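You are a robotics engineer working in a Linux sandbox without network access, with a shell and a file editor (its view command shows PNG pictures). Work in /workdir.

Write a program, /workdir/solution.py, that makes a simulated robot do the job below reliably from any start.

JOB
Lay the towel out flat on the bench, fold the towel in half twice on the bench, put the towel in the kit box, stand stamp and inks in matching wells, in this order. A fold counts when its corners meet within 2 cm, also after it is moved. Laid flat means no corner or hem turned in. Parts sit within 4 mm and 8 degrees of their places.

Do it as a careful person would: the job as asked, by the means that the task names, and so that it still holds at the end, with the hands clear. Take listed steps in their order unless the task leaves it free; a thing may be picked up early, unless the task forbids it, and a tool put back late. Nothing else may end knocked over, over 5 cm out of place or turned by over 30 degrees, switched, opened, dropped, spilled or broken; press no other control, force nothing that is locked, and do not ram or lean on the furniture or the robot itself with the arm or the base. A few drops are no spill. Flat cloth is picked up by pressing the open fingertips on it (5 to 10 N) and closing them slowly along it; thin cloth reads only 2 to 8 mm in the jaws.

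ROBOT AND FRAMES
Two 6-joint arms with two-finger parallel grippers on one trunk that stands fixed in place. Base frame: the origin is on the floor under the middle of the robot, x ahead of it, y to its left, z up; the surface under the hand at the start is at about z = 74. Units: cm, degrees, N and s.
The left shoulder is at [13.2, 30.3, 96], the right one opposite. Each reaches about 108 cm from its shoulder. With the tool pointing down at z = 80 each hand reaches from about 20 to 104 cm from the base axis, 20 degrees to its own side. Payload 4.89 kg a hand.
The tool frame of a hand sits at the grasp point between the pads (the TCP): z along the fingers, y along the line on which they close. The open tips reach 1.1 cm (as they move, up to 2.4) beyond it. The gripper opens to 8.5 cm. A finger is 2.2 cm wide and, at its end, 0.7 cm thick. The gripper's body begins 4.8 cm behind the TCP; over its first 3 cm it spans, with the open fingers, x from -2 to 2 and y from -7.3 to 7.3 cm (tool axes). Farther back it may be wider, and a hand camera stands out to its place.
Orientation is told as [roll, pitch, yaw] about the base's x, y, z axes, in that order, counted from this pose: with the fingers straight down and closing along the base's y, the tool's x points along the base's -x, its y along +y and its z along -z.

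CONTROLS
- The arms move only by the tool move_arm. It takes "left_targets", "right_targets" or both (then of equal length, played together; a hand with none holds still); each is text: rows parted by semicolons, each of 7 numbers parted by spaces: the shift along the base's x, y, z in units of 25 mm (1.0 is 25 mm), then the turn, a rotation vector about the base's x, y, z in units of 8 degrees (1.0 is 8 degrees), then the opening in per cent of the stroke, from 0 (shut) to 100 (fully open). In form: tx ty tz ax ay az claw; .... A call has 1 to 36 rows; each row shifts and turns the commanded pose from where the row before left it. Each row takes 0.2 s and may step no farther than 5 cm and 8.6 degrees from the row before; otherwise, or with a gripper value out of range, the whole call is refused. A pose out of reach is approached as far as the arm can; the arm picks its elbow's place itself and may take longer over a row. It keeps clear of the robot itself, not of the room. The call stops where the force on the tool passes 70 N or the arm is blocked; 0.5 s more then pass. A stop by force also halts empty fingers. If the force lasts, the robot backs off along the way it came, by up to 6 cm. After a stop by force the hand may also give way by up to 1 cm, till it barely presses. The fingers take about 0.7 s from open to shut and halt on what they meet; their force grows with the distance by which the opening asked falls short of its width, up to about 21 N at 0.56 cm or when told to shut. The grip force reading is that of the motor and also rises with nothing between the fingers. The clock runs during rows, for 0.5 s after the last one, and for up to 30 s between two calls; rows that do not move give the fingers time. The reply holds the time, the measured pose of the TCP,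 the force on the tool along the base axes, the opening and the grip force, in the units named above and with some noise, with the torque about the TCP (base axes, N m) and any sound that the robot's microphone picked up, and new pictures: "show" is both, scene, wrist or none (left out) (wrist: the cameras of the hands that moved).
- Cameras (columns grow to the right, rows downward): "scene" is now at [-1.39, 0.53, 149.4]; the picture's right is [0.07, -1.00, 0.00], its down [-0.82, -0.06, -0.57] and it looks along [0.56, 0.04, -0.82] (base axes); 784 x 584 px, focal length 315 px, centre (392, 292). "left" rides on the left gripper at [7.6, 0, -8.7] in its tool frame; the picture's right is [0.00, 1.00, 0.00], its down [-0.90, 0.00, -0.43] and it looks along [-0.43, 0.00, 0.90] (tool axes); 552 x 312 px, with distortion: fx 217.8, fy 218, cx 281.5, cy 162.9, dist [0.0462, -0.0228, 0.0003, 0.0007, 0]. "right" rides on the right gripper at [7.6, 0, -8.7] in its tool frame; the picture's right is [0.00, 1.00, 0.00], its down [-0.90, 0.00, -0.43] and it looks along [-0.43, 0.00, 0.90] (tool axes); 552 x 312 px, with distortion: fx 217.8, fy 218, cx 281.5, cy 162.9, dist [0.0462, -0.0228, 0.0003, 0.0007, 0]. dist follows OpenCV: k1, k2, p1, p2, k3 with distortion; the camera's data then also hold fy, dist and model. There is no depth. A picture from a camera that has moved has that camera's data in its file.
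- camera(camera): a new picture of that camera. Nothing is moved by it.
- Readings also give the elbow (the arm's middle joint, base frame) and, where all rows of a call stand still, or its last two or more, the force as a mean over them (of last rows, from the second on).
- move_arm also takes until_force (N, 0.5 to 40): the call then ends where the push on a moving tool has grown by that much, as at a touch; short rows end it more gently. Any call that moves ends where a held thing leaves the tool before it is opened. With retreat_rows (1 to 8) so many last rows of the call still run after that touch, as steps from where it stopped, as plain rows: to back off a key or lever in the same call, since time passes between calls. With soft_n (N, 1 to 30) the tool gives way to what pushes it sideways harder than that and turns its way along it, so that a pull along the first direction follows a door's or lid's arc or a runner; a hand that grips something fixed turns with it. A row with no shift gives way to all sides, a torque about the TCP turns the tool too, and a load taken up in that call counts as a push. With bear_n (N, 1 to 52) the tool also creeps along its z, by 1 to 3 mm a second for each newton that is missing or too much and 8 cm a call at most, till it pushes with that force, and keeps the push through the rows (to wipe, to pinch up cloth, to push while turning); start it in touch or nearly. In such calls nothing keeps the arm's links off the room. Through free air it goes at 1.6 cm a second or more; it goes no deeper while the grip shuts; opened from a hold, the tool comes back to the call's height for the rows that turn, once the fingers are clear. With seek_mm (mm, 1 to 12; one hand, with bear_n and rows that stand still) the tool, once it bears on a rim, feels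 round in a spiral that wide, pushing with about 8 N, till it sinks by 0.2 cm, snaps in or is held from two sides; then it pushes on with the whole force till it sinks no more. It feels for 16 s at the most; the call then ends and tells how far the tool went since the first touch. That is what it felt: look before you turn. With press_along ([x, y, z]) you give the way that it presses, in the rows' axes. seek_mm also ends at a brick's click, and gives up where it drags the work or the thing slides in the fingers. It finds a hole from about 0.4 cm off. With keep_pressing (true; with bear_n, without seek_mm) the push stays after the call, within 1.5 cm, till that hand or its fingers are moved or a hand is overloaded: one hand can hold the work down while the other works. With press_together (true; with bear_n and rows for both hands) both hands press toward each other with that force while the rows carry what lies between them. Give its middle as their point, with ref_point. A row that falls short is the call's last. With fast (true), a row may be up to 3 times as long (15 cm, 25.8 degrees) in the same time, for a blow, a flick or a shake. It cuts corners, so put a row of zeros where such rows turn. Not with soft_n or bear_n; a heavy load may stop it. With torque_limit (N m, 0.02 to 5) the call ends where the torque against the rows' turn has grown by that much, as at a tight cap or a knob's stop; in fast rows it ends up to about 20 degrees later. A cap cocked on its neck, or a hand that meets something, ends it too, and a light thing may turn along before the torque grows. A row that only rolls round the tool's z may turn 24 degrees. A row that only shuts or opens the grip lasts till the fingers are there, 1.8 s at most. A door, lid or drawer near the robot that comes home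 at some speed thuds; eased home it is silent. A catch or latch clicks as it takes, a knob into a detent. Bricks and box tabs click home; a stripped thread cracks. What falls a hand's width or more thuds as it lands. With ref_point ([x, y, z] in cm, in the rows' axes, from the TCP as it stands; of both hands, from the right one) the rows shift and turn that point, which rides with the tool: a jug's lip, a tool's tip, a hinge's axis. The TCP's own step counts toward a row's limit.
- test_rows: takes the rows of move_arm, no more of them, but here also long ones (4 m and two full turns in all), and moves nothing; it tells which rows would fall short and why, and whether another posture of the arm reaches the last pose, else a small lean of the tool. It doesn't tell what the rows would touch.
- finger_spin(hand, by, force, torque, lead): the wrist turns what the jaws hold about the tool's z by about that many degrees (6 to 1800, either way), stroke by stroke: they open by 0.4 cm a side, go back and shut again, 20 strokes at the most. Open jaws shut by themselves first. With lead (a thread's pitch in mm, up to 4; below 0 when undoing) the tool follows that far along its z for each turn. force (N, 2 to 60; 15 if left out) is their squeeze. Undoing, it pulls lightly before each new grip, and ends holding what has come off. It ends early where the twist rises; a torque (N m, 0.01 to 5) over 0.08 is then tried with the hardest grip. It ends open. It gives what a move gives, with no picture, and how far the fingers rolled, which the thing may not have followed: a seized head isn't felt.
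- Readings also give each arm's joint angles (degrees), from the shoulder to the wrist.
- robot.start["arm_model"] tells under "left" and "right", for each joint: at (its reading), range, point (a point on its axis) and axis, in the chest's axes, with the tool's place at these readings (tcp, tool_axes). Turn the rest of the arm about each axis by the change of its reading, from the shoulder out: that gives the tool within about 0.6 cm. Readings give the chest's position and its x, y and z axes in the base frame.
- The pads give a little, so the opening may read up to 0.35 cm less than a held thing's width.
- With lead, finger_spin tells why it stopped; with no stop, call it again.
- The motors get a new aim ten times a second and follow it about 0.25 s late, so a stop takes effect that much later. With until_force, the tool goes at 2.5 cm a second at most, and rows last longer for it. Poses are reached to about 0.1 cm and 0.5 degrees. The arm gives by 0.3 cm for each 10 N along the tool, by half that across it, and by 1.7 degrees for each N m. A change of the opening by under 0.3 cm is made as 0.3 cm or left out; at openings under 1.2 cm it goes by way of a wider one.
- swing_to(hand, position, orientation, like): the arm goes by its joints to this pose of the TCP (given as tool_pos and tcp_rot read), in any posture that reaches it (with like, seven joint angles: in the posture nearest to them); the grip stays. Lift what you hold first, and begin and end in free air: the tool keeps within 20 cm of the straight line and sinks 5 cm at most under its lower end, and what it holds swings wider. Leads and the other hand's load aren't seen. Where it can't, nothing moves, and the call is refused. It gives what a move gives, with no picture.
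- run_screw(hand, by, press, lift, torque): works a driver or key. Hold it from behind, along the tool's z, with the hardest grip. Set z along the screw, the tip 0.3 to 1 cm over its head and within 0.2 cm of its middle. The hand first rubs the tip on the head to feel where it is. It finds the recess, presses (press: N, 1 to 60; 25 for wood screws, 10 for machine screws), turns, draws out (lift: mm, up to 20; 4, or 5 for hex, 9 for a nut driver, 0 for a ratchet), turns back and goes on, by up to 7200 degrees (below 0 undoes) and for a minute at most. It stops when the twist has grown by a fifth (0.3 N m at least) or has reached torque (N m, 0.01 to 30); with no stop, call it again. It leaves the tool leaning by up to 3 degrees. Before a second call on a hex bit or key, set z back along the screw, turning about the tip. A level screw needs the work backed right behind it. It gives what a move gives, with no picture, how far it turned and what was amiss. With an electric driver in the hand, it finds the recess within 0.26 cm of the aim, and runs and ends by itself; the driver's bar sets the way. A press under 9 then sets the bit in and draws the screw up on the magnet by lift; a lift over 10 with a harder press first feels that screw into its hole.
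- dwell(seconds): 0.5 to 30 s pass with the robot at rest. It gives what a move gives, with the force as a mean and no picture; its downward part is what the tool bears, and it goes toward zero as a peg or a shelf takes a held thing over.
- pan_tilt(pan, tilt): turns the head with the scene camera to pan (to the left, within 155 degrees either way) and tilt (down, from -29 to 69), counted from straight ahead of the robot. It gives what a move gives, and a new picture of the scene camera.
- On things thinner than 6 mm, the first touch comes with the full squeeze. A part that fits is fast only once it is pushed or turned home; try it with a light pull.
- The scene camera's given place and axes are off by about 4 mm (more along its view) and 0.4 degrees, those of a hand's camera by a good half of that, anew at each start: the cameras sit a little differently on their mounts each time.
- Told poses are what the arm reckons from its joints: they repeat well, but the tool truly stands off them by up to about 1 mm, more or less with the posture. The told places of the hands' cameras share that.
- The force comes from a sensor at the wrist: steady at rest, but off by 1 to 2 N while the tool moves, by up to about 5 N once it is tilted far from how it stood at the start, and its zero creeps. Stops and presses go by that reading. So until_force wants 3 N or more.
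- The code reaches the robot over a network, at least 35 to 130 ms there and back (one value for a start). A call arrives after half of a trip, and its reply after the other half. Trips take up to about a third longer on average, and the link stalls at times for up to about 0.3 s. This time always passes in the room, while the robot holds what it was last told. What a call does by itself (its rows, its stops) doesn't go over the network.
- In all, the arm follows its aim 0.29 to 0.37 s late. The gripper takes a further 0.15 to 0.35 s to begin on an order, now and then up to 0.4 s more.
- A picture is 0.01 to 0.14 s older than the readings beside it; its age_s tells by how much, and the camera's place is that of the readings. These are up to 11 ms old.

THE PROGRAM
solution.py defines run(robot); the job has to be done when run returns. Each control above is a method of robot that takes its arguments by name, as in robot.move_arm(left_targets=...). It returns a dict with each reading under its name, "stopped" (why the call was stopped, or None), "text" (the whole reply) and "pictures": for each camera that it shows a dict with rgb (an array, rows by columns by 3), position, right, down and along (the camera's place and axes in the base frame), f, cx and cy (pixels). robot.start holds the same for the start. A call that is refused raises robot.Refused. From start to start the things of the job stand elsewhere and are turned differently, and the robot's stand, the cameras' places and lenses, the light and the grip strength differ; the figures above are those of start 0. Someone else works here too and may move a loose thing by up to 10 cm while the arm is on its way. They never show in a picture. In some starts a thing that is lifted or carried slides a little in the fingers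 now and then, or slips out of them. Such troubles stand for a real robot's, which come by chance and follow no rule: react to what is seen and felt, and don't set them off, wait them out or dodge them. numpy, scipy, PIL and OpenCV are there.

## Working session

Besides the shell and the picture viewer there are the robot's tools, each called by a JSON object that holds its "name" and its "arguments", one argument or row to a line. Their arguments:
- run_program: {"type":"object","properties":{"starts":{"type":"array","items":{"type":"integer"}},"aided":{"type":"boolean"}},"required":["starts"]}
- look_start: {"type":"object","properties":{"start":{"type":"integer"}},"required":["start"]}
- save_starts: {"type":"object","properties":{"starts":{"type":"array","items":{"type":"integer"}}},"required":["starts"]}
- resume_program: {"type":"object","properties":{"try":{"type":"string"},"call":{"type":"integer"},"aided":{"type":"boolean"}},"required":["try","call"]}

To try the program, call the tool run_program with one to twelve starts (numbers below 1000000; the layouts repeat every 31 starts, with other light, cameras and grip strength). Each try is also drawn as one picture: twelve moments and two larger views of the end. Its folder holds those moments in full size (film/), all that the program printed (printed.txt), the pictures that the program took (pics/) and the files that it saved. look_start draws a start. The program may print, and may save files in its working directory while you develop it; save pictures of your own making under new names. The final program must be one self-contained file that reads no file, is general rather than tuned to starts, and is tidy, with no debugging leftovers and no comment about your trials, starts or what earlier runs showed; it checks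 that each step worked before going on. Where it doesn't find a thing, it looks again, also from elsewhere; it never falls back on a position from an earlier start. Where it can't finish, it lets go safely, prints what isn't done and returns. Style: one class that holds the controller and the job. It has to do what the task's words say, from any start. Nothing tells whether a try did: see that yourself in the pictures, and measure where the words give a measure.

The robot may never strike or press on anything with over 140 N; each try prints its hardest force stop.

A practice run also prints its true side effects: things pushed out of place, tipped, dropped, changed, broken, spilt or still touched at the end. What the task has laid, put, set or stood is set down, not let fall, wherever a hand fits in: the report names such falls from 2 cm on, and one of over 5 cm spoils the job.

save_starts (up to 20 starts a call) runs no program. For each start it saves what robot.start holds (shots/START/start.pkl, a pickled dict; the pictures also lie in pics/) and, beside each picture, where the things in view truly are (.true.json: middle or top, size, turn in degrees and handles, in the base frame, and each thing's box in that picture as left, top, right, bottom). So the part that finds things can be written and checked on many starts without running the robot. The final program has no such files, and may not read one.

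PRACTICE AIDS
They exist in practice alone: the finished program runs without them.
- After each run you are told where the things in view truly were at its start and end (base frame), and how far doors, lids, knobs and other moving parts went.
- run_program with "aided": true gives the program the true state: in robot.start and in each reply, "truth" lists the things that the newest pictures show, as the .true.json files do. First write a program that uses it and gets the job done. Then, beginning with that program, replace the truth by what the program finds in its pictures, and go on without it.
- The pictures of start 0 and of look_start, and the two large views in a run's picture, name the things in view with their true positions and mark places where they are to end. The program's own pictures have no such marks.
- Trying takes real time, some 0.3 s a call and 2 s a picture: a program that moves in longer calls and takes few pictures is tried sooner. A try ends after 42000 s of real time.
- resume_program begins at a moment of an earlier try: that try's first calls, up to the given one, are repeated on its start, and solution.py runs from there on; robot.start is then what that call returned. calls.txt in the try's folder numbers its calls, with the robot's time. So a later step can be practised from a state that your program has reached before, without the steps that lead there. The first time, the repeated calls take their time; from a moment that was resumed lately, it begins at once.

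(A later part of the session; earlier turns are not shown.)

{"name": "run_program", "arguments": {
  "starts": [0,2,3,4,7,9,12,16,17,22,26,25],
  "aided": true
}}

```text
start 0: the program ran to its end; ended at 595 s after 256 calls; force stops 0; side effects: none; picture: runs/072_start0/film.png
truly, at the start (base frame, cm): towel middle [58.6, 82.1, 76.2], its own corners [[53.9, 94.4, 74.1], [63.9, 83.2, 74.1], [48.6, 74.0, 74.4], [61.6, 92.4, 74.1]], 18% lying open; bench top [67.3, 15.5, 74.0], turned -90.0 degrees; kit box top [43.8, 23.8, 74.5], turned -90.0 degrees; dot stamp middle [47.8, -0.6, 77.6], turned -175.0 degrees; red ink pot middle [54.4, -0.1, 76.9], turned -85.0 degrees; yellow ink pot middle [41.2, -1.1, 76.9], turned -85.0 degrees; green ink pot middle [34.6, -1.6, 76.9], turned -85.0 degrees; blue ink pot middle [60.9, 0.5, 76.9], turned -85.0 degrees; ink tray middle [47.8, -0.6, 74.5], turned -85.0 degrees; kit box middle [43.8, 20.5, 75.8], turned -90.0 degrees
truly, at the end (base frame, cm): towel middle [82.6, 1.9, 74.1], its own corners [[66.2, -21.7, 74.5], [65.7, 23.5, 75.0], [99.1, 25.8, 74.9], [99.8, -20.5, 74.1]], 98% lying open; bench top [67.3, 15.5, 74.0], turned -90.0 degrees; kit box top [43.8, 23.8, 74.5], turned -90.0 degrees; dot stamp middle [47.8, -0.6, 77.6], turned -175.0 degrees; red ink pot middle [54.4, -0.1, 76.9], turned -85.0 degrees; yellow ink pot middle [41.2, -1.1, 76.9], turned -85.0 degrees; green ink pot middle [34.6, -1.6, 76.9], turned -85.0 degrees; blue ink pot middle [60.9, 0.5, 76.9], turned -85.0 degrees; yellow t-shirt middle [62.0, -42.5, 76.2], its own corners (two of the hem, then the upper outer ends) [[56.9, -44.8, 74.3], [62.4, -41.9, 74.2], [65.2, -48.7, 74.1], [57.6, -31.0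, 74.1]], the middle of its top edge [66.5, -39.0, 74.2], 22% lying open; kit box middle [43.8, 20.5, 75.8], turned -90.0 degrees; ink tray middle [47.8, -0.6, 74.5], turned -85.0 degrees
EXC <run_path>.Late

start 2: the program ran to its end; ended at 668 s after 302 calls; force stops 0; side effects: none; picture: runs/072_start2/film.png
truly, at the start (base frame, cm): towel middle [64.0, 68.7, 76.2], its own corners [[56.5, 79.6, 74.1], [69.2, 70.8, 74.1], [53.1, 56.8, 74.2], [65.1, 79.3, 74.1]], 17% lying open; bench top [67.3, 10.5, 74.0], turned -90.0 degrees; kit box top [43.8, 18.8, 74.5], turned -90.0 degrees; dot stamp middle [47.8, -6.9, 77.6], turned 179.0 degrees; red ink pot middle [54.1, -6.0, 76.9], turned 98.0 degrees; yellow ink pot middle [41.2, -6.8, 76.9], turned -91.0 degrees; green ink pot middle [34.6, -6.7, 76.9], turned -91.0 degrees; blue ink pot middle [61.0, -7.2, 76.9], turned -91.0 degrees; ink tray middle [47.8, -6.9, 74.5], turned -91.0 degrees; kit box middle [43.8, 15.5, 75.8], turned -90.0 degrees
truly, at the end (base frame, cm): towel middle [42.4, 19.3, 74.9], its own corners [[53.8, 27.9, 75.6], [51.5, 26.1, 75.0], [52.3, 27.8, 76.4], [54.0, 27.2, 75.2]], 26% lying open; bench top [67.3, 10.5, 74.0], turned -90.0 degrees; kit box top [43.8, 18.8, 74.5], turned -90.0 degrees; dot stamp middle [47.8, -6.9, 77.6], turned 179.0 degrees; red ink pot middle [54.1, -6.0, 76.9], turned 98.0 degrees; yellow ink pot middle [41.2, -6.8, 76.9], turned -91.0 degrees; green ink pot middle [34.6, -6.7, 76.9], turned -91.0 degrees; blue ink pot middle [61.0, -7.2, 76.9], turned -91.0 degrees; kit box middle [43.8, 15.5, 75.8], turned -90.0 degrees; yellow t-shirt middle [62.0, -47.5, 76.2], its own corners (two of the hem, then the upper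 outer ends) [[56.9, -49.8, 74.3], [62.4, -46.9, 74.2], [65.2, -53.7, 74.1], [57.6, -36.0, 74.1]], the middle of its top edge [66.5, -44.0, 74.2], 22% lying open; ink tray middle [47.8, -6.9, 74.5], turned -91.0 degrees

start 3: the program ran to its end; ended at 678 s after 300 calls; force stops 0; side effects: none; picture: runs/072_start3/film.png
truly, at the start (base frame, cm): towel middle [79.0, 38.4, 76.7], its own corners [[74.9, 51.4, 74.1], [85.2, 40.2, 74.1], [67.4, 31.9, 74.1], [78.8, 51.9, 77.3]], 17% lying open; bench top [82.3, -19.5, 74.0], turned -90.0 degrees; kit box top [58.8, -11.2, 74.5], turned -90.0 degrees; dot stamp middle [59.2, -36.7, 77.8], turned 178.0 degrees; red ink pot middle [67.3, -35.8, 76.9], turned -55.0 degrees; yellow ink pot middle [53.2, -38.3, 76.9], turned -82.0 degrees; green ink pot middle [46.7, -39.2, 76.9], turned -82.0 degrees; blue ink pot middle [72.8, -35.6, 76.9], turned -82.0 degrees; ink tray middle [59.8, -37.4, 74.5], turned -82.0 degrees; kit box middle [58.8, -14.5, 75.8], turned -90.0 degrees
truly, at the end (base frame, cm): towel middle [58.3, -10.9, 74.8], its own corners [[70.1, -19.5, 75.2], [70.3, -17.5, 75.0], [69.7, -18.0, 75.6], [68.0, -18.0, 74.8]], 27% lying open; bench top [82.3, -19.5, 74.0], turned -90.0 degrees; kit box top [58.8, -11.2, 74.5], turned -90.0 degrees; dot stamp middle [59.2, -36.7, 77.8], turned 178.0 degrees; red ink pot middle [67.3, -35.8, 76.9], turned -55.0 degrees; yellow ink pot middle [53.2, -38.3, 76.9], turned -82.0 degrees; green ink pot middle [46.7, -39.2, 76.9], turned -82.0 degrees; blue ink pot middle [72.8, -35.6, 76.9], turned -82.0 degrees; kit box middle [58.8, -14.5, 75.8], turned -90.0 degrees; ink tray middle [59.8, -37.4, 74.5], turned -82.0 degrees

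start 4: the program ran to its end; ended at 610 s after 240 calls; force stops 0; side effects: none; picture: runs/072_start4/film.png
truly, at the start (base frame, cm): towel middle [75.1, 41.6, 76.3], its own corners [[68.3, 52.7, 74.1], [80.9, 44.3, 74.1], [68.9, 32.4, 74.1], [69.4, 52.3, 74.3]], 17% lying open; bench top [87.3, -14.5, 74.0], turned -90.0 degrees; kit box top [63.8, -6.2, 74.5], turned -90.0 degrees; dot stamp middle [68.7, -31.5, 77.6], turned -172.0 degrees; red ink pot middle [75.2, -30.6, 76.9], turned -82.0 degrees; yellow ink pot middle [62.2, -32.4, 76.9], turned -82.0 degrees; green ink pot middle [55.6, -33.3, 76.9], turned -82.0 degrees; blue ink pot middle [81.8, -29.7, 76.9], turned -82.0 degrees; ink tray middle [68.7, -31.5, 74.5], turned -82.0 degrees; kit box middle [63.8, -9.5, 75.8], turned -90.0 degrees
truly, at the end (base frame, cm): towel middle [67.6, 34.2, 74.4], its own corners [[50.4, 11.0, 75.5], [85.5, 30.1, 74.9], [79.2, 61.0, 74.8], [76.5, 24.1, 74.8]], 50% lying open; bench top [87.3, -14.5, 74.0], turned -90.0 degrees; kit box top [63.8, -6.2, 74.5], turned -90.0 degrees; dot stamp middle [68.7, -31.5, 77.6], turned -172.0 degrees; red ink pot middle [75.2, -30.6, 76.9], turned -82.0 degrees; yellow ink pot middle [62.2, -32.4, 76.9], turned -82.0 degrees; green ink pot middle [55.6, -33.3, 76.9], turned -82.0 degrees; blue ink pot middle [81.8, -29.7, 76.9], turned -82.0 degrees; kit box middle [63.8, -9.5, 75.8], turned -90.0 degrees
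EXC <run_path>.Late

start 7: the program ran to its end; ended at 691 s after 285 calls; force stops 0; side effects: none; picture: runs/072_start7/film.png
truly, at the start (base frame, cm): towel middle [60.6, 33.3, 76.6], its own corners [[58.7, 46.6, 74.1], [66.7, 32.7, 74.1], [50.8, 26.0, 74.1], [65.0, 42.7, 76.1]], 16% lying open; bench top [77.3, -24.5, 74.0], turned -90.0 degrees; kit box top [53.8, -16.2, 74.5], turned -90.0 degrees; dot stamp middle [56.8, -43.5, 77.6], turned -176.0 degrees; red ink pot middle [63.4, -43.1, 76.9], turned -86.0 degrees; yellow ink pot middle [50.3, -44.0, 76.9], turned -86.0 degrees; green ink pot middle [43.7, -44.4, 76.9], turned -86.0 degrees; blue ink pot middle [70.0, -42.6, 76.9], turned -86.0 degrees; ink tray middle [56.8, -43.5, 74.5], turned -86.0 degrees; kit box middle [53.8, -19.5, 75.8], turned -90.0 degrees; yellow t-shirt middle [72.0, -82.5, 76.2], its own corners (two of the hem, then the upper outer ends) [[67.0, -84.8, 74.3], [72.4, -81.9, 74.2], [75.3, -88.7, 74.1], [67.6, -71.0, 74.1]], the middle of its top edge [76.6, -79.0, 74.2], 22% lying open
truly, at the end (base frame, cm): towel middle [59.1, 17.9, 74.7], its own corners [[53.0, 28.5, 74.1], [54.0, 27.9, 74.1], [64.5, 31.4, 75.1], [61.4, 30.7, 76.0]], 29% lying open; bench top [77.3, -24.5, 74.0], turned -90.0 degrees; kit box top [53.8, -16.2, 74.5], turned -90.0 degrees; dot stamp middle [56.8, -43.5, 77.6], turned -176.0 degrees; red ink pot middle [63.4, -43.1, 76.9], turned -86.0 degrees; yellow ink pot middle [50.3, -44.0, 76.9], turned -86.0 degrees; green ink pot middle [43.7, -44.4, 76.9], turned -86.0 degrees; blue ink pot middle [70.0, -42.6, 76.9], turned -86.0 degrees; kit box middle [53.8, -19.5, 75.8], turned -90.0 degrees; ink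 tray middle [56.8, -43.5, 74.5], turned -86.0 degrees

start 9: the program ran to its end; ended at 354 s after 160 calls; force stops 0; side effects: none; picture: runs/072_start9/film.png
truly, at the start (base frame, cm): towel middle [85.5, 32.2, 76.3], its own corners [[83.5, 45.6, 74.1], [91.1, 31.8, 74.1], [71.7, 26.9, 74.1], [89.0, 45.1, 74.7]], 20% lying open; bench top [92.3, -29.5, 74.0], turned -90.0 degrees; kit box top [68.8, -21.2, 74.5], turned -90.0 degrees; dot stamp middle [72.2, -46.4, 77.6], turned -174.0 degrees; red ink pot middle [78.7, -45.6, 76.9], turned -84.0 degrees; yellow ink pot middle [65.6, -47.1, 76.9], turned -84.0 degrees; green ink pot middle [59.1, -47.8, 76.9], turned -84.0 degrees; blue ink pot middle [85.3, -44.9, 76.9], turned -84.0 degrees; kit box middle [68.8, -24.5, 75.8], turned -90.0 degrees; ink tray middle [72.2, -46.4, 74.5], turned -84.0 degrees
truly, at the end (base frame, cm): towel middle [69.0, -20.5, 74.8], its own corners [[58.0, -11.8, 75.1], [57.2, -12.8, 74.8], [57.7, -12.4, 76.3], [58.3, -11.9, 74.9]], 27% lying open; bench top [92.3, -29.5, 74.0], turned -90.0 degrees; kit box top [68.8, -21.2, 74.5], turned -90.0 degrees; dot stamp middle [72.2, -46.4, 77.6], turned -174.0 degrees; red ink pot middle [78.7, -45.6, 76.9], turned -84.0 degrees; yellow ink pot middle [65.6, -47.1, 76.9], turned -84.0 degrees; green ink pot middle [59.1, -47.8, 76.9], turned -84.0 degrees; blue ink pot middle [85.3, -44.9, 76.9], turned -84.0 degrees; kit box middle [68.8, -24.5, 75.8], turned -90.0 degrees; ink tray middle [72.2, -46.4, 74.5], turned -84.0 degrees

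start 12: the program ran to its end; ended at 354 s after 160 calls; force stops 0; side effects: none; picture: runs/072_start12/film.png
truly, at the start (base frame, cm): towel middle [57.1, 67.9, 76.3], its own corners [[51.2, 80.2, 74.1], [62.8, 69.7, 74.1], [49.2, 58.2, 74.5], [58.3, 79.4, 75.4]], 19% lying open; bench top [62.3, 10.5, 74.0], turned -90.0 degrees; kit box top [38.8, 18.8, 74.5], turned -90.0 degrees; dot stamp middle [40.7, -8.0, 77.6], turned -177.0 degrees; red ink pot middle [47.3, -7.6, 76.9], turned -87.0 degrees; yellow ink pot middle [34.1, -8.3, 76.9], turned -87.0 degrees; green ink pot middle [27.5, -8.6, 76.9], turned -87.0 degrees; blue ink pot middle [53.9, -7.3, 76.9], turned -87.0 degrees; kit box middle [38.8, 15.5, 75.8], turned -90.0 degrees; ink tray middle [40.7, -8.0, 74.5], turned -87.0 degrees
truly, at the end (base frame, cm): towel middle [37.2, 19.5, 74.9], its own corners [[48.4, 28.7, 74.6], [48.8, 26.0, 74.6], [46.5, 28.2, 74.6], [46.5, 26.4, 76.9]], 27% lying open; bench top [62.3, 10.5, 74.0], turned -90.0 degrees; kit box top [38.8, 18.8, 74.5], turned -90.0 degrees; dot stamp middle [40.7, -8.0, 77.6], turned -177.0 degrees; red ink pot middle [47.3, -7.6, 76.9], turned -87.0 degrees; yellow ink pot middle [34.1, -8.3, 76.9], turned -87.0 degrees; green ink pot middle [27.5, -8.6, 76.9], turned -87.0 degrees; blue ink pot middle [53.9, -7.3, 76.9], turned -87.0 degrees; kit box middle [38.8, 15.5, 75.8], turned -90.0 degrees; yellow t-shirt middle [57.0, -47.5, 76.2], its own corners (two of the hem, then the upper outer ends) [[51.9, -49.8, 74.3], [57.4, -46.9, 74.2], [60.2, -53.7, 74.1], [52.6, -36.0, 74.1]], the middle of its top edge [61.5, -44.0, 74.2], 22% lying open; ink tray middle [40.7, -8.0, 74.5], turned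 -87.0 degrees

start 16: the program ran to its end; ended at 287 s after 144 calls; force stops 0; side effects: none; picture: runs/072_start16/film.png
truly, at the start (base frame, cm): towel middle [68.4, 85.1, 77.0], its own corners [[62.0, 96.3, 74.1], [74.4, 87.3, 74.1], [59.4, 74.8, 74.1], [69.8, 95.5, 79.1]], 14% lying open; bench top [72.3, 20.5, 74.0], turned -90.0 degrees; kit box top [48.8, 28.8, 74.5], turned -90.0 degrees; dot stamp middle [53.6, 0.7, 77.6], turned 176.0 degrees; red ink pot middle [60.2, 0.2, 76.9], turned -94.0 degrees; yellow ink pot middle [47.0, 1.2, 76.9], turned -94.0 degrees; green ink pot middle [40.4, 1.6, 76.9], turned -94.0 degrees; blue ink pot middle [66.8, -0.2, 76.9], turned -94.0 degrees; ink tray middle [53.6, 0.7, 74.5], turned -94.0 degrees; kit box middle [48.8, 25.5, 75.8], turned -90.0 degrees
truly, at the end (base frame, cm): towel middle [54.8, -0.2, 76.4], its own corners [[33.3, -9.2, 74.3], [76.1, -8.2, 74.6], [76.1, -7.9, 74.4], [32.5, -9.0, 74.1]], 41% lying open; bench top [72.3, 20.5, 74.0], turned -90.0 degrees; kit box top [48.8, 28.8, 74.5], turned -90.0 degrees; dot stamp middle [53.9, 6.2, 76.3], turned 175.0 degrees; green ink pot middle [40.7, 6.3, 76.5], turned 138.0 degrees; yellow t-shirt middle [67.0, -37.5, 76.2], its own corners (two of the hem, then the upper outer ends) [[61.9, -39.8, 74.3], [67.4, -36.9, 74.2], [70.2, -43.7, 74.1], [62.6, -26.0, 74.1]], the middle of its top edge [71.5, -34.0, 74.2], 22% lying open; kit box middle [48.8, 25.5, 75.8], turned -90.0 degrees

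start 17: the program ran to its end; ended at 600 s after 255 calls; force stops 0; side effects: none; picture: runs/072_start17/film.png
truly, at the start (base frame, cm): towel middle [94.3, 36.6, 76.5], its own corners [[89.0, 48.9, 74.2], [100.1, 38.1, 74.1], [84.3, 32.8, 74.1], [95.1, 47.9, 77.5]], 19% lying open; bench top [102.3, -19.5, 74.0], turned -90.0 degrees; kit box top [78.8, -11.2, 74.5], turned -90.0 degrees; dot stamp middle [82.3, -36.9, 77.6], turned 173.0 degrees; red ink pot middle [88.9, -37.7, 76.9], turned -97.0 degrees; yellow ink pot middle [75.8, -36.0, 76.9], turned -97.0 degrees; green ink pot middle [69.3, -35.2, 76.9], turned -97.0 degrees; blue ink pot middle [95.2, -37.4, 76.9], turned -163.0 degrees; ink tray middle [82.3, -36.9, 74.5], turned -97.0 degrees; kit box middle [78.8, -14.5, 75.8], turned -90.0 degrees
truly, at the end (base frame, cm): towel middle [88.1, 28.7, 74.2], its own corners [[67.8, 10.4, 75.6], [75.9, 53.3, 75.1], [108.9, 48.9, 74.1], [100.2, 4.2, 74.1]], 99% lying open; bench top [102.3, -19.5, 74.0], turned -90.0 degrees; kit box top [78.8, -11.2, 74.5], turned -90.0 degrees; blue ink pot middle [95.2, -37.4, 76.9], turned -163.0 degrees; kit box middle [78.8, -14.5, 75.8], turned -90.0 degrees
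EXC <run_path>.Late

start 22: the program ran to its end; ended at 486 s after 229 calls; force stops 0; side effects: none; picture: runs/072_start22/film.png
truly, at the start (base frame, cm): towel middle [74.1, 66.5, 76.9], its own corners [[65.5, 76.5, 74.1], [79.3, 69.9, 74.2], [66.8, 53.8, 74.1], [70.6, 76.8, 79.0]], 16% lying open; bench top [77.3, 10.5, 74.0], turned -90.0 degrees; kit box top [53.8, 18.8, 74.5], turned -90.0 degrees; dot stamp middle [54.7, -8.7, 77.6], turned 175.0 degrees; red ink pot middle [61.3, -9.2, 76.9], turned -95.0 degrees; yellow ink pot middle [48.2, -8.1, 76.9], turned -95.0 degrees; green ink pot middle [41.6, -7.6, 76.9], turned -95.0 degrees; blue ink pot middle [66.9, -8.7, 76.9], turned -12.0 degrees; ink tray middle [54.7, -8.7, 74.5], turned -95.0 degrees; kit box middle [53.8, 15.5, 75.8], turned -90.0 degrees
truly, at the end (base frame, cm): towel middle [82.3, 1.5, 74.2], its own corners [[90.1, 25.2, 74.1], [88.7, -20.6, 74.1], [90.3, -22.3, 75.1], [88.9, 23.3, 74.3]], 51% lying open; bench top [77.3, 10.5, 74.0], turned -90.0 degrees; kit box top [53.8, 18.8, 74.5], turned -90.0 degrees; dot stamp middle [54.7, -8.7, 77.6], turned 175.0 degrees; red ink pot middle [61.3, -9.2, 76.9], turned -95.0 degrees; yellow ink pot middle [48.2, -8.1, 76.9], turned -95.0 degrees; green ink pot middle [41.6, -7.6, 76.9], turned -95.0 degrees; blue ink pot middle [66.9, -8.7, 76.9], turned -12.0 degrees; yellow t-shirt middle [72.0, -47.5, 76.2], its own corners (two of the hem, then the upper outer ends) [[66.9, -49.8, 74.3], [72.4, -46.9, 74.2], [75.2, -53.7, 74.1], [67.6, -36.0, 74.1]], the middle of its top edge [76.5, -44.0, 74.2], 22% lying open; ink tray middle [54.7, -8.7, 74.5], turned -95.0 degrees

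start 26: the program ran to its end; ended at 300 s after 131 calls; force stops 0; side effects: none; picture: runs/072_start26/film.png
truly, at the start (base frame, cm): towel middle [58.1, 37.4, 76.6], its own corners [[52.1, 49.3, 74.1], [64.3, 38.7, 74.1], [48.5, 27.5, 74.1], [56.6, 47.9, 75.9]], 17% lying open; bench top [72.3, -19.5, 74.0], turned -90.0 degrees; kit box top [48.8, -11.2, 74.5], turned -90.0 degrees; dot stamp middle [50.6, -39.1, 77.6], turned 180.0 degrees; red ink pot middle [57.2, -39.1, 76.9], turned -90.0 degrees; yellow ink pot middle [43.7, -40.0, 76.9], turned 153.0 degrees; green ink pot middle [37.4, -39.0, 76.9], turned -90.0 degrees; blue ink pot middle [63.8, -39.1, 76.9], turned -90.0 degrees; ink tray middle [50.6, -39.1, 74.5], turned -90.0 degrees; kit box middle [48.8, -14.5, 75.8], turned -90.0 degrees; yellow t-shirt middle [67.0, -77.5, 76.2], its own corners (two of the hem, then the upper outer ends) [[61.9, -79.8, 74.3], [67.4, -76.9, 74.2], [70.2, -83.7, 74.1], [62.6, -66.0, 74.1]], the middle of its top edge [71.5, -74.0, 74.2], 22% lying open
truly, at the end (base frame, cm): towel middle [56.4, 22.3, 75.0], its own corners [[52.9, 34.5, 74.1], [50.8, 33.4, 74.1], [58.1, 36.8, 74.1], [61.8, 35.0, 74.3]], 30% lying open; bench top [72.3, -19.5, 74.0], turned -90.0 degrees; kit box top [48.8, -11.2, 74.5], turned -90.0 degrees; dot stamp middle [50.6, -39.1, 77.6], turned 180.0 degrees; red ink pot middle [57.2, -39.1, 76.9], turned -90.0 degrees; yellow ink pot middle [43.7, -40.0, 76.9], turned 153.0 degrees; green ink pot middle [37.4, -39.0, 76.9], turned -90.0 degrees; blue ink pot middle [63.8, -39.1, 76.9], turned -90.0 degrees; kit box middle [48.8, -14.5, 75.8], turned -90.0 degrees; ink tray middle [50.6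, -39.1, 74.5], turned -90.0 degrees

start 25: the program ran to its end; ended at 329 s after 150 calls; force stops 0; side effects: none; picture: runs/072_start25/film.png
truly, at the start (base frame, cm): towel middle [76.7, 16.5, 76.3], its own corners [[73.8, 28.4, 74.1], [82.9, 17.0, 74.1], [65.1, 9.1, 74.1], [75.8, 28.2, 74.4]], 16% lying open; bench top [82.3, -39.5, 74.0], turned -90.0 degrees; kit box top [58.8, -31.2, 74.5], turned -90.0 degrees; dot stamp middle [60.2, -56.6, 77.6], turned 173.0 degrees; red ink pot middle [66.8, -57.3, 76.9], turned -97.0 degrees; yellow ink pot middle [53.7, -55.8, 76.9], turned -97.0 degrees; green ink pot middle [48.0, -56.3, 76.9], turned -50.0 degrees; blue ink pot middle [73.3, -58.1, 76.9], turned -97.0 degrees; kit box middle [58.8, -34.5, 75.8], turned -90.0 degrees; ink tray middle [60.2, -56.6, 74.5], turned -97.0 degrees
truly, at the end (base frame, cm): towel middle [60.3, -32.9, 75.1], its own corners [[48.9, -40.5, 74.6], [48.6, -41.0, 74.7], [48.1, -40.6, 74.7], [51.7, -41.2, 74.6]], 26% lying open; bench top [82.3, -39.5, 74.0], turned -90.0 degrees; kit box top [58.8, -31.2, 74.5], turned -90.0 degrees; dot stamp middle [60.2, -56.6, 77.6], turned 173.0 degrees; red ink pot middle [66.8, -57.3, 76.9], turned -97.0 degrees; yellow ink pot middle [53.7, -55.8, 76.9], turned -97.0 degrees; green ink pot middle [48.0, -56.3, 76.9], turned -50.0 degrees; blue ink pot middle [73.3, -58.1, 76.9], turned -97.0 degrees; kit box middle [58.8, -34.5, 75.8], turned -90.0 degrees; ink tray middle [60.2, -56.6, 74.5], turned -97.0 degrees
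```

```bash
cd /workdir && for s in 2 3 7 9 12 16 22 25 26; do echo "== $s"; grep -E '^>> (FLAT|PLAN|K f..(see|pin|fail)|K bx.(see|pin|fail)|ERR|BOXED)' runs/072_start$s/log.txt | sed 's/^>> //' | cut -c1-175 | awk '/^PLAN/{print substr($0,1,70);next}{print}'; done
```

```text
== 2
FLAT 239 509
PLAN [88.2, -4.5, -5.0]>[70,0,-170] c1.2 span 43.0 drop 14.9 [-90][0,0
K f1.pin 248 [[13.6,-23.4,0.9],[11.8,21.5,2.3],[-13.7,23.3,0.5],[-13.5,-23.0,0.0]] | 27.2 25.7 | top 7.2 w 0.24 0.24
K f1.see 257 [[-14.7,-23.9,0.0],[-12.3,20.0,0.0],[-15.4,23.2,0.5],[-15.1,-23.2,0.2]] | 0.8 4.5 | top 1.4 w 8.52 1.84
PLAN [77.1, 1.2, -80.0]>[50,-26,-170] c2.5 span 13.0 drop 21.6 [-90][-
K f2.pin 267 [[20.9,-6.2,0.0],[-17.3,-4.7,0.0],[-20.5,-7.5,0.3],[20.2,-6.5,0.3]] | 0.8 4.3 | top 7.7 w 0.4 0.56
K bx.see 283 [[-21.9,-8.3,0.6],[-20.6,-6.6,0.9],[-22.0,-8.4,2.3],[-20.5,-8.4,0.4]] | 1.4 2.7 2.2 2.4 1.7 1.8 | top 2.4 w 8.52 1.8
PLAN [50.3, -25.4, -169.5]>[33,19,-180] c0.2 span 12.9 drop 21.9 [90][
K bx.pin 289 [[-20.1,-8.3,0.7],[-18.2,-6.6,0.4],[-19.3,-8.2,1.5],[-18.9,-8.9,0.1]] | 1.5 2.2 2.5 1.6 1.1 2.3 | top 7.5 w 0.72 0.28
K bx.see 302 [[-21.1,-9.3,1.5],[-18.8,-7.5,0.9],[-19.6,-9.2,2.3],[-21.3,-8.6,1.1]] | 0.8 2.3 3.0 2.2 1.7 2.7 | top 2.4 w 8.52 1.8
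BOXED 302 668
== 3
FLAT 241 529
PLAN [69.2, 26.3, 3.3]>[48,28,-177] c1.0 span 43.1 drop 14.8 [-90][0,0
K f1.pin 250 [[14.0,23.7,0.0],[13.0,-22.6,1.1],[-13.4,-23.9,0.0],[-12.2,21.7,0.0]] | 26.3 26.4 | top 7.2 w 0.25 0.25
K f1.see 259 [[-15.2,23.9,0.0],[-14.8,-23.6,0.0],[-14.8,-23.8,0.5],[-14.9,22.3,0.2]] | 1.7 0.5 | top 1.5 w 8.51 1.85
PLAN [54.6, 28.5, -86.3]>[51,21,-191] c1.9 span 12.9 drop 21.6 [90][14
K f2.pin 270 [[21.1,6.9,0.0],[-20.7,7.0,0.0],[-20.8,7.0,0.5],[19.5,6.6,0.1]] | 1.7 0.5 | top 7.6 w 0.59 0.36
K bx.see 281 [[-22.0,8.8,0.1],[-22.5,8.0,0.0],[-22.2,8.9,0.6],[-19.6,7.5,0.2]] | 2.7 1.2 0.9 2.9 0.5 2.9 | top 2.1 w 8.51 1.85
PLAN [51.7, 20.6, -192.7]>[48,-11,180] c0.2 span 13.1 drop 22.0 [90][0
K bx.pin 287 [[-20.5,7.8,0.2],[-20.8,6.7,0.1],[-20.2,7.4,0.8],[-18.1,6.6,0.2]] | 2.7 1.1 1.1 2.3 0.8 2.7 | top 6.9 w 0.92 0.45
K bx.see 300 [[-22.3,8.3,1.1],[-22.5,6.3,0.9],[-21.9,6.8,1.5],[-20.2,6.8,0.7]] | 2.6 1.0 2.0 1.9 1.6 2.4 | top 2.1 w 8.51 1.85
BOXED 300 677
== 7
FLAT 240 578
PLAN [69.4, 21.7, -2.6]>[46,26,-183] c0.6 span 43.0 drop 14.8 [-90][0,
K f1.pin 249 [[14.0,-23.8,0.0],[13.5,23.0,0.6],[-13.8,23.8,0.4],[-13.4,-22.9,0.7]] | 27.4 27.3 | top 7.2 w 0.23 0.23
K f1.see 258 [[-15.0,-23.9,0.1],[-15.0,23.2,0.6],[-15.3,23.8,0.6],[-15.1,-22.8,0.9]] | 1.4 0.8 | top 1.6 w 8.5 1.83
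PLAN [53.3, 25.0, -92.1]>[66,9,-62] c1.4 span 12.9 drop 21.7 [90][-14,
K f2.pin 268 [[-21.4,6.0,0.1],[20.5,6.9,0.5],[20.8,7.1,0.7],[-20.3,5.9,0.9]] | 1.4 0.4 | top 7.9 w 0.23 0.2
K bx.see 281 [[-23.3,-2.4,0.0],[-22.3,-1.8,0.0],[-20.5,9.2,1.0],[-21.3,6.1,1.9]] | 8.9 11.1 1.2 3.3 11.9 8.1 | top 4.4 w 8.5 1.79
ERR 281 the towel's corners don't meet
== 9
FLAT 101 217
PLAN [75.4, 16.1, -0.9]>[58,20,-181] c0.9 span 42.9 drop 14.9 [-90][0,
K f1.pin 110 [[13.9,23.1,1.0],[13.5,-23.1,1.0],[-13.7,-23.4,0.8],[-13.6,23.7,0.0]] | 27.5 27.2 | top 7.1 w 0.29 0.23
K f1.see 119 [[-15.1,23.6,0.0],[-15.2,-23.5,0.0],[-15.4,-23.5,1.1],[-15.3,23.7,0.0]] | 0.2 1.1 | top 1.4 w 8.48 1.85
PLAN [65.6, 19.2, -90.7]>[80,3,-61] c1.9 span 13.2 drop 21.8 [90][-14,
K f2.pin 129 [[20.7,6.2,0.0],[-20.8,6.6,0.0],[-20.8,6.8,1.0],[20.7,6.1,0.2]] | 0.2 1.0 | top 7.8 w 0.47 0.39
K bx.see 142 [[-21.7,8.4,0.7],[-22.3,7.9,0.3],[-22.1,8.0,1.9],[-19.0,8.6,1.0]] | 2.7 1.6 0.9 3.3 1.3 3.4 | top 2.0 w 8.53 1.77
PLAN [79.2, 2.9, -62.4]>[80,-21,0] c0.6 span 13.6 drop 22.4 [-90][-7,-
K bx.pin 148 [[-20.4,8.4,0.2],[-21.0,8.0,0.0],[-20.7,8.3,1.5],[-18.8,9.3,0.5]] | 1.8 1.6 0.8 2.4 1.3 2.6 | top 7.0 w 0.44 0.36
K bx.see 160 [[-21.6,9.2,1.0],[-22.4,8.2,0.7],[-21.9,8.6,2.2],[-21.3,9.1,0.8]] | 0.4 1.6 1.3 1.6 1.4 1.4 | top 2.3 w 1.85 8.53
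BOXED 160 354
== 12
FLAT 99 199
PLAN [76.2, 25.7, 0.6]>[66,0,-179] c0.6 span 42.7 drop 14.8 [-90][0,0,
K f1.pin 108 [[13.8,23.1,0.8],[13.6,-22.8,0.5],[-13.9,-24.4,0.0],[-13.8,23.0,0.2]] | 27.6 27.6 | top 7.2 w 0.24 0.24
K f1.see 117 [[-14.9,23.6,0.0],[-15.2,-23.4,0.2],[-15.7,-24.3,0.1],[-15.4,23.1,0.9]] | 1.1 1.0 | top 1.7 w 8.53 1.84
PLAN [73.1, 0.1, -89.5]>[76,-4,-75] c1.9 span 12.8 drop 21.7 [-90][-14
K f2.pin 127 [[20.6,6.5,0.0],[-20.5,6.9,0.2],[-20.9,7.3,0.4],[20.4,6.7,0.9]] | 0.9 0.6 | top 7.8 w 0.32 0.49
K bx.see 142 [[-21.4,8.9,0.4],[-21.7,8.2,0.7],[-21.5,9.7,0.3],[-17.0,6.9,0.0]] | 4.9 1.6 0.9 5.3 0.8 4.9 | top 2.1 w 8.53 1.84
PLAN [76.3, -4.7, -77.9]>[28,19,-180] c1.8 span 13.3 drop 22.4 [-90][0
K bx.pin 148 [[20.2,-8.2,0.7],[20.3,-7.0,1.2],[19.4,-8.9,0.2],[15.8,-6.3,0.0]] | 4.8 2.4 1.3 4.4 1.2 4.7 | top 7.3 w 0.35 0.27
K bx.see 160 [[-20.5,-10.0,0.5],[-20.9,-7.3,0.5],[-18.6,-9.5,0.5],[-18.6,-7.7,2.8]] | 3.8 3.2 2.7 2.9 2.0 3.3 | top 2.9 w 8.53 1.81
BOXED 160 354
== 16
FLAT 121 226
PLAN [90.0, 5.2, 0.6]>[56,6,91] c2.9 span 42.6 drop 14.7 [-90][0,0,0,0
K f1.pin 130 [[-13.9,23.3,0.0],[-13.9,-23.6,0.6],[13.9,-23.6,0.9],[13.7,23.5,0.9]] | 27.6 27.8 | top 7.1 w 0.26 0.26
K f1.see 140 [[-14.9,22.4,0.2],[-14.4,-20.4,0.5],[-14.1,-20.4,0.3],[-14.7,23.2,0.0]] | 0.8 0.4 | top 6.1 w 8.51 1.82
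ERR 140 the towel's corners don't meet
== 22
FLAT 207 429
PLAN [90.9, -0.1, -0.1]>[75,2,-180] c2.8 span 42.3 drop 14.7 [-90][0,0
K f1.pin 216 [[13.6,-23.8,0.0],[13.1,22.3,1.7],[-13.8,23.8,0.6],[-12.5,-21.7,0.0]] | 26.2 27.0 | top 7.0 w 0.25 0.25
K f1.see 225 [[-15.1,-23.7,0.0],[-13.7,22.1,0.0],[-15.3,23.8,1.0],[-13.9,-21.8,0.2]] | 2.3 2.5 | top 1.1 w 8.48 1.85
ERR 225 the two hands can't carry the towel from where it lies
== 25
FLAT 89 180
PLAN [65.9, 10.0, 2.1]>[62,12,167] c0.6 span 43.8 drop 14.9 [-90][0,0,
K f1.pin 98 [[13.8,-23.7,0.0],[13.9,23.5,0.0],[-13.7,23.6,0.0],[-13.8,-23.4,0.2]] | 27.6 27.6 | top 7.2 w 0.24 0.24
K f1.see 109 [[-15.1,-23.9,0.0],[-15.3,23.5,0.0],[-15.5,23.8,0.1],[-15.4,-23.4,0.4]] | 0.7 0.3 | top 1.2 w 8.5 1.85
PLAN [67.9, 10.9, 257.1]>[54,-6,227] c0.8 span 13.0 drop 21.9 [90][7,7
K f2.pin 120 [[-19.6,8.3,0.0],[19.2,8.8,0.0],[19.2,9.0,0.1],[-19.1,8.6,0.4]] | 0.7 0.2 | top 8.4 w 0.35 0.45
K bx.see 133 [[-20.9,10.3,0.4],[-20.9,9.7,0.1],[-19.6,10.4,0.1],[-20.5,10.6,0.8]] | 0.6 1.4 0.7 1.1 1.3 1.2 | top 1.9 w 8.5 1.78
PLAN [53.4, -6.0, 222.2]>[70,-31,0] c0.3 span 13.4 drop 22.6 [90][0,0,
K bx.pin 139 [[20.6,-9.3,0.4],[20.5,-8.6,0.1],[19.4,-9.5,0.0],[18.8,-10.3,0.8]] | 2.0 1.4 0.8 1.3 1.3 2.5 | top 7.6 w 0.32 0.35
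K bx.see 150 [[-21.0,-9.1,0.5],[-21.3,-9.6,0.6],[-21.8,-9.2,0.6],[-18.2,-9.8,0.5]] | 2.9 0.6 0.6 3.7 0.8 3.1 | top 2.5 w 1.85 8.5
BOXED 150 329
== 26
FLAT 86 182
PLAN [78.4, 25.3, -15.4]>[45,30,-180] c0.8 span 42.6 drop 14.7 [-90][0
K f1.pin 95 [[13.7,23.8,0.0],[12.9,-22.2,0.9],[-13.9,-24.3,0.0],[-13.7,23.3,0.0]] | 27.4 26.9 | top 7.2 w 0.25 0.25
K f1.see 104 [[-14.9,23.8,0.0],[-13.6,-21.9,0.0],[-15.2,-24.4,0.0],[-15.6,23.0,0.0]] | 1.1 3.0 | top 1.8 w 8.53 1.84
PLAN [52.2, 30.0, -89.6]>[63,14,-60] c1.7 span 12.7 drop 21.8 [90][-21
K f2.pin 114 [[21.2,6.0,0.0],[-19.3,5.5,0.0],[-21.2,6.9,0.0],[19.4,7.0,0.1]] | 2.0 2.4 | top 8.1 w 1.04 0.32
K bx.see 127 [[-23.2,1.9,0.0],[-23.3,-0.4,0.0],[-22.6,7.6,0.0],[-19.1,9.8,0.2]] | 8.9 8.1 2.4 4.1 5.7 11.1 | top 3.4 w 8.5 1.84
ERR 127 the towel's corners don't meet
```

```bash
cd /workdir && for s in 3 9 12 25; do echo "== $s"; grep -E '^>> (PLAN|K (f2|bx).(hang|laid))' runs/072_start$s/log.txt | sed 's/^>> //' | tail -n +2 | cut -c1-215; done; ls runs/072_start12/pics | tail -30 | tr '\n' ' '; cat dev/sc.py
```

```text
== 3
PLAN [54.6, 28.5, -86.3]>[51,21,-191] c1.9 span 12.9 drop 21.6 [90][14,14,14,14,14,14,14,14,14,14,14,14][0,0,0,0,0,0,0,0,0,1,2,2] [-90][0,0,0,0,0,0,0,0,0,0,0,0][0,1,1,1,1,1,1,1,1,1,2,3]
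K f2.hang 272 [[0.8,8.5,0.4],[0.5,7.3,1.0],[-0.3,8.3,1.3],[0.8,7.6,2.7]] | 2.4 1.4 1.3 1.9 1.4 1.8 | top 25.0 w 0.56 0.36
K f2.laid 274 [[-21.9,8.8,0.1],[-22.5,8.0,0.0],[-22.0,9.0,0.6],[-19.6,7.5,0.2]] | 2.6 1.2 0.9 2.9 0.5 2.9 | top 3.0 w 0.53 0.36
PLAN [51.7, 20.6, -192.7]>[48,-11,180] c0.2 span 13.1 drop 22.0 [90][0,0,0,0,0,0,0,0,0][0,0,0,0,1,1,0,0,0] [-90][-7,-7,-7,-7,-7,-7,-7,-7,-7][0,0,0,0,0,0,0,0,0]
K bx.hang 290 [[-0.4,7.9,0.9],[0.0,5.7,1.2],[-0.6,6.3,2.0],[0.4,6.4,2.8]] | 2.5 1.2 2.3 1.3 2.0 1.8 | top 25.5 w 0.87 0.45
K bx.laid 292 [[-22.2,8.4,1.1],[-22.4,6.4,0.9],[-21.8,6.9,1.5],[-20.1,6.9,0.7]] | 2.5 1.0 2.0 1.9 1.6 2.4 | top 2.9 w 0.92 0.45
== 9
PLAN [65.6, 19.2, -90.7]>[80,3,-61] c1.9 span 13.2 drop 21.8 [90][-14,-14,-14,-14,-14,-14,-14,-14,-14][0,0,0,0,0,0,1,1,0] [90][14,14,14,14,14,14,14,14,14][0,0,0,0,0,0,1,2,3]
K f2.hang 131 [[-1.4,8.2,1.9],[-1.1,7.8,1.6],[-3.0,8.1,2.2],[-0.5,7.3,2.4]] | 1.3 2.0 0.5 2.7 1.7 1.1 | top 25.6 w 0.47 0.39
K f2.laid 133 [[-21.7,8.4,0.7],[-22.3,7.9,0.3],[-22.1,8.0,1.9],[-18.9,8.6,1.0]] | 2.8 1.6 0.9 3.4 1.4 3.5 | top 3.5 w 0.47 0.36
PLAN [79.2, 2.9, -62.4]>[80,-21,0] c0.6 span 13.6 drop 22.4 [-90][-7,-7,-7,-7,-7,-7,-7,-7,-7][0,-2,-1,0,0,0,0,0,0] [90][7,7,7,7,7,7,7,7,7][0,0,0,0,0,0,0,0,0]
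K bx.hang 151 [[-0.6,8.6,2.0],[-0.5,7.6,1.7],[-1.9,8.6,2.5],[-0.1,7.9,2.3]] | 0.9 1.9 1.0 1.9 1.4 0.8 | top 25.9 w 0.44 0.36
K bx.laid 153 [[-21.5,9.0,1.0],[-22.4,8.1,0.8],[-21.9,8.4,2.2],[-21.3,9.0,0.8]] | 0.3 1.5 1.3 1.6 1.4 1.4 | top 3.1 w 0.44 0.36
== 12
PLAN [73.1, 0.1, -89.5]>[76,-4,-75] c1.9 span 12.8 drop 21.7 [-90][-14,-5,-14,-14,-14,-14,-14,-14,-14][0,-1,0,0,0,0,1,0,-1] [90][7,7,7,7,7,7,7,7,7][0,1,0,1,1,0,1,2,3]
K f2.hang 129 [[1.0,7.5,0.9],[0.4,7.0,0.8],[0.4,8.3,1.4],[3.6,7.1,2.3]] | 3.1 1.5 0.8 3.5 1.0 3.6 | top 25.4 w 0.32 0.49
K f2.laid 131 [[-21.4,8.9,0.4],[-21.6,8.1,0.8],[-21.5,9.7,0.3],[-16.9,6.8,0.0]] | 5.0 1.6 0.9 5.4 0.8 5.0 | top 3.6 w 0.32 0.32
PLAN [76.3, -4.7, -77.9]>[28,19,-180] c1.8 span 13.3 drop 22.4 [-90][0,0,0,0,0,0,0,0,0,0][0,-1,0,0,0,0,0,0,1,3] [90][21,21,21,21,21,21,21,21,21,21][0,0,0,0,0,0,0,0,0,0]
K bx.hang 150 [[0.4,-8.5,2.3],[1.1,-6.5,2.3],[1.0,-7.8,3.4],[-2.7,-6.8,4.3]] | 4.1 1.7 2.1 3.9 1.4 4.3 | top 26.2 w 0.35 0.27
K bx.laid 152 [[-20.7,-9.8,0.5],[-21.1,-7.1,0.5],[-18.8,-9.3,0.5],[-18.7,-7.5,2.8]] | 3.8 3.2 2.7 2.9 2.0 3.3 | top 3.6 w 0.35 0.27
== 25
PLAN [67.9, 10.9, 257.1]>[54,-6,227] c0.8 span 13.0 drop 21.9 [90][7,7,7,7,7,7,7,7,7][0,0,0,0,0,0,1,2,3] [-90][-7,-7,-7,-7,-7,-7,-7,-7,-7][0,1,1,2,2,1,1,2,3]
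K f2.hang 122 [[-1.8,9.5,2.4],[-0.8,9.2,2.3],[0.7,9.6,2.9],[-2.8,9.7,3.4]] | 1.4 1.7 1.1 3.6 2.6 2.4 | top 26.1 w 0.32 0.38
K f2.laid 124 [[-20.9,10.3,0.4],[-20.9,9.7,0.1],[-19.6,10.4,0.1],[-20.5,10.6,0.8]] | 0.6 1.4 0.7 1.1 1.3 1.2 | top 3.8 w 0.32 0.38
PLAN [53.4, -6.0, 222.2]>[70,-31,0] c0.3 span 13.4 drop 22.6 [90][0,0,0,0,0,0,0,0,0][0,0,0,0,0,0,0,0,1] [-90][-7,-7,-7,-7,-7,-7,-7,-7,-7][0,0,0,0,0,0,0,0,0]
K bx.hang 141 [[0.9,-8.9,2.3],[-0.1,-9.2,2.2],[-0.3,-8.6,2.1],[1.2,-9.7,4.6]] | 2.5 0.6 1.0 3.1 1.3 2.8 | top 26.7 w 0.32 0.32
K bx.laid 143 [[-21.1,-8.9,0.5],[-21.4,-9.4,0.6],[-21.9,-9.0,0.6],[-18.3,-9.6,0.5]] | 2.9 0.6 0.6 3.7 0.8 3.1 | top 3.8 w 0.32 0.35
142_left.json 142_left.png 143_scene.json 143_scene.png 154_scene.json 154_scene.png 156_scene.json 156_scene.png 158_scene.json 158_scene.png 163_right.json 163_right.png 167_left.json 167_left.png 169_left.json 169_left.png 170_scene.json 170_scene.png 176_scene.json 176_scene.png 178_scene.json 178_scene.png 180_scene.json 180_scene.png 184_right.json 184_right.png 187_left.json 187_left.png 188_scene.json 188_scene.png # crops of all scene pictures of runs round the towel + top views
import sys; sys.path.insert(0,'dev'); sys.path.insert(0,'tmp')
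from off import *
from gl import states
T=[]
for run in sys.argv[2:]:
    d='runs/'+run; S=states(d); fs=sorted(glob.glob(d+'/pics/*scene.png')); ns=[int(l.split()[0]) for l in open(d+'/log.txt') if l[0].isdigit() and l.split()[-1]=='scene']; I={}
    for n,f in list(zip(ns[::-1],fs[::-1])):
        if n<12 and 'resumed' not in open(d+'/log.txt').read(99): continue
        c=json.load(open(f[:-3]+'json')); t=S[n][3]['towel']; v=np.array(t['centre'])+[0,0,2]-c['position']; l=np.array([c['right'],c['down'],c['along']])@v
        u=np.array([c['cx'],c['cy']])+c['f']*l[:2]/l[2]; z=200/(40*c['f']/l[2]); I[n]=cv2.warpAffine(cv2.imread(f),np.array([[z,0,100-z*u[0]],[0,z,100-z*u[1]]]),(200,200),flags=cv2.INTER_CUBIC)
    for f in glob.glob(d+'/v*.png'):
        if I and int(f[-7:-4])>min(I): I[int(f[-7:-4])]=cv2.resize(cv2.imread(f)[95:265,95:265],(200,200),interpolation=cv2.INTER_CUBIC)
    for n in sorted(I): T.append(cv2.putText(I[n],f'{run[:3]}/{run[9:]}/{n}',(3,12),0,.45,(0,0,255)))
sheet(T,int(sys.argv[1]))
```

```bash
cd /workdir && cat > dev/sk.py <<'EOF'
# top views (v*.png) zoomed: sk.py COLS HALFcm RUN start:call...
import sys; sys.path.insert(0,'dev')
from off import *
T=[]; h=int(float(sys.argv[2])*5)
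for a in sys.argv[4:]:
    s,n=a.split(':'); im=cv2.imread(f'runs/{sys.argv[3]}_start{s}/v{int(n):03d}.png')
    T.append(cv2.putText(cv2.resize(im[180-h:180+h,180-h:180+h],(260,260),interpolation=cv2.INTER_CUBIC),a,(3,12),0,.45,(0,0,255)))
sheet(T,int(sys.argv[1]))
EOF
rm -f tmp/a.png; python3 dev/sk.py 4 17 072 9:142 12:142 25:133 3:281 9:160 12:160 25:150 3:300 && cat dev/off.py
```

```text
[ WARN:0@0.195] global loadsave.cpp:275 findDecoder imread_('runs/072_start9/v142.png'): can't open/read file: check file path/integrity
Traceback (most recent call last):
  File "/workdir/dev/sk.py", line 7, in <module>
    T.append(cv2.putText(cv2.resize(im[180-h:180+h,180-h:180+h],(260,260),interpolation=cv2.INTER_CUBIC),a,(3,12),0,.45,(0,0,255)))
                                    ~~^^^^^^^^^^^^^^^^^^^^^^^^^
TypeError: 'NoneType' object is not subscriptable
```

View /workdir/tmp/a.png

```text
The path /workdir/tmp/a.png does not exist. Please provide a valid path.
```

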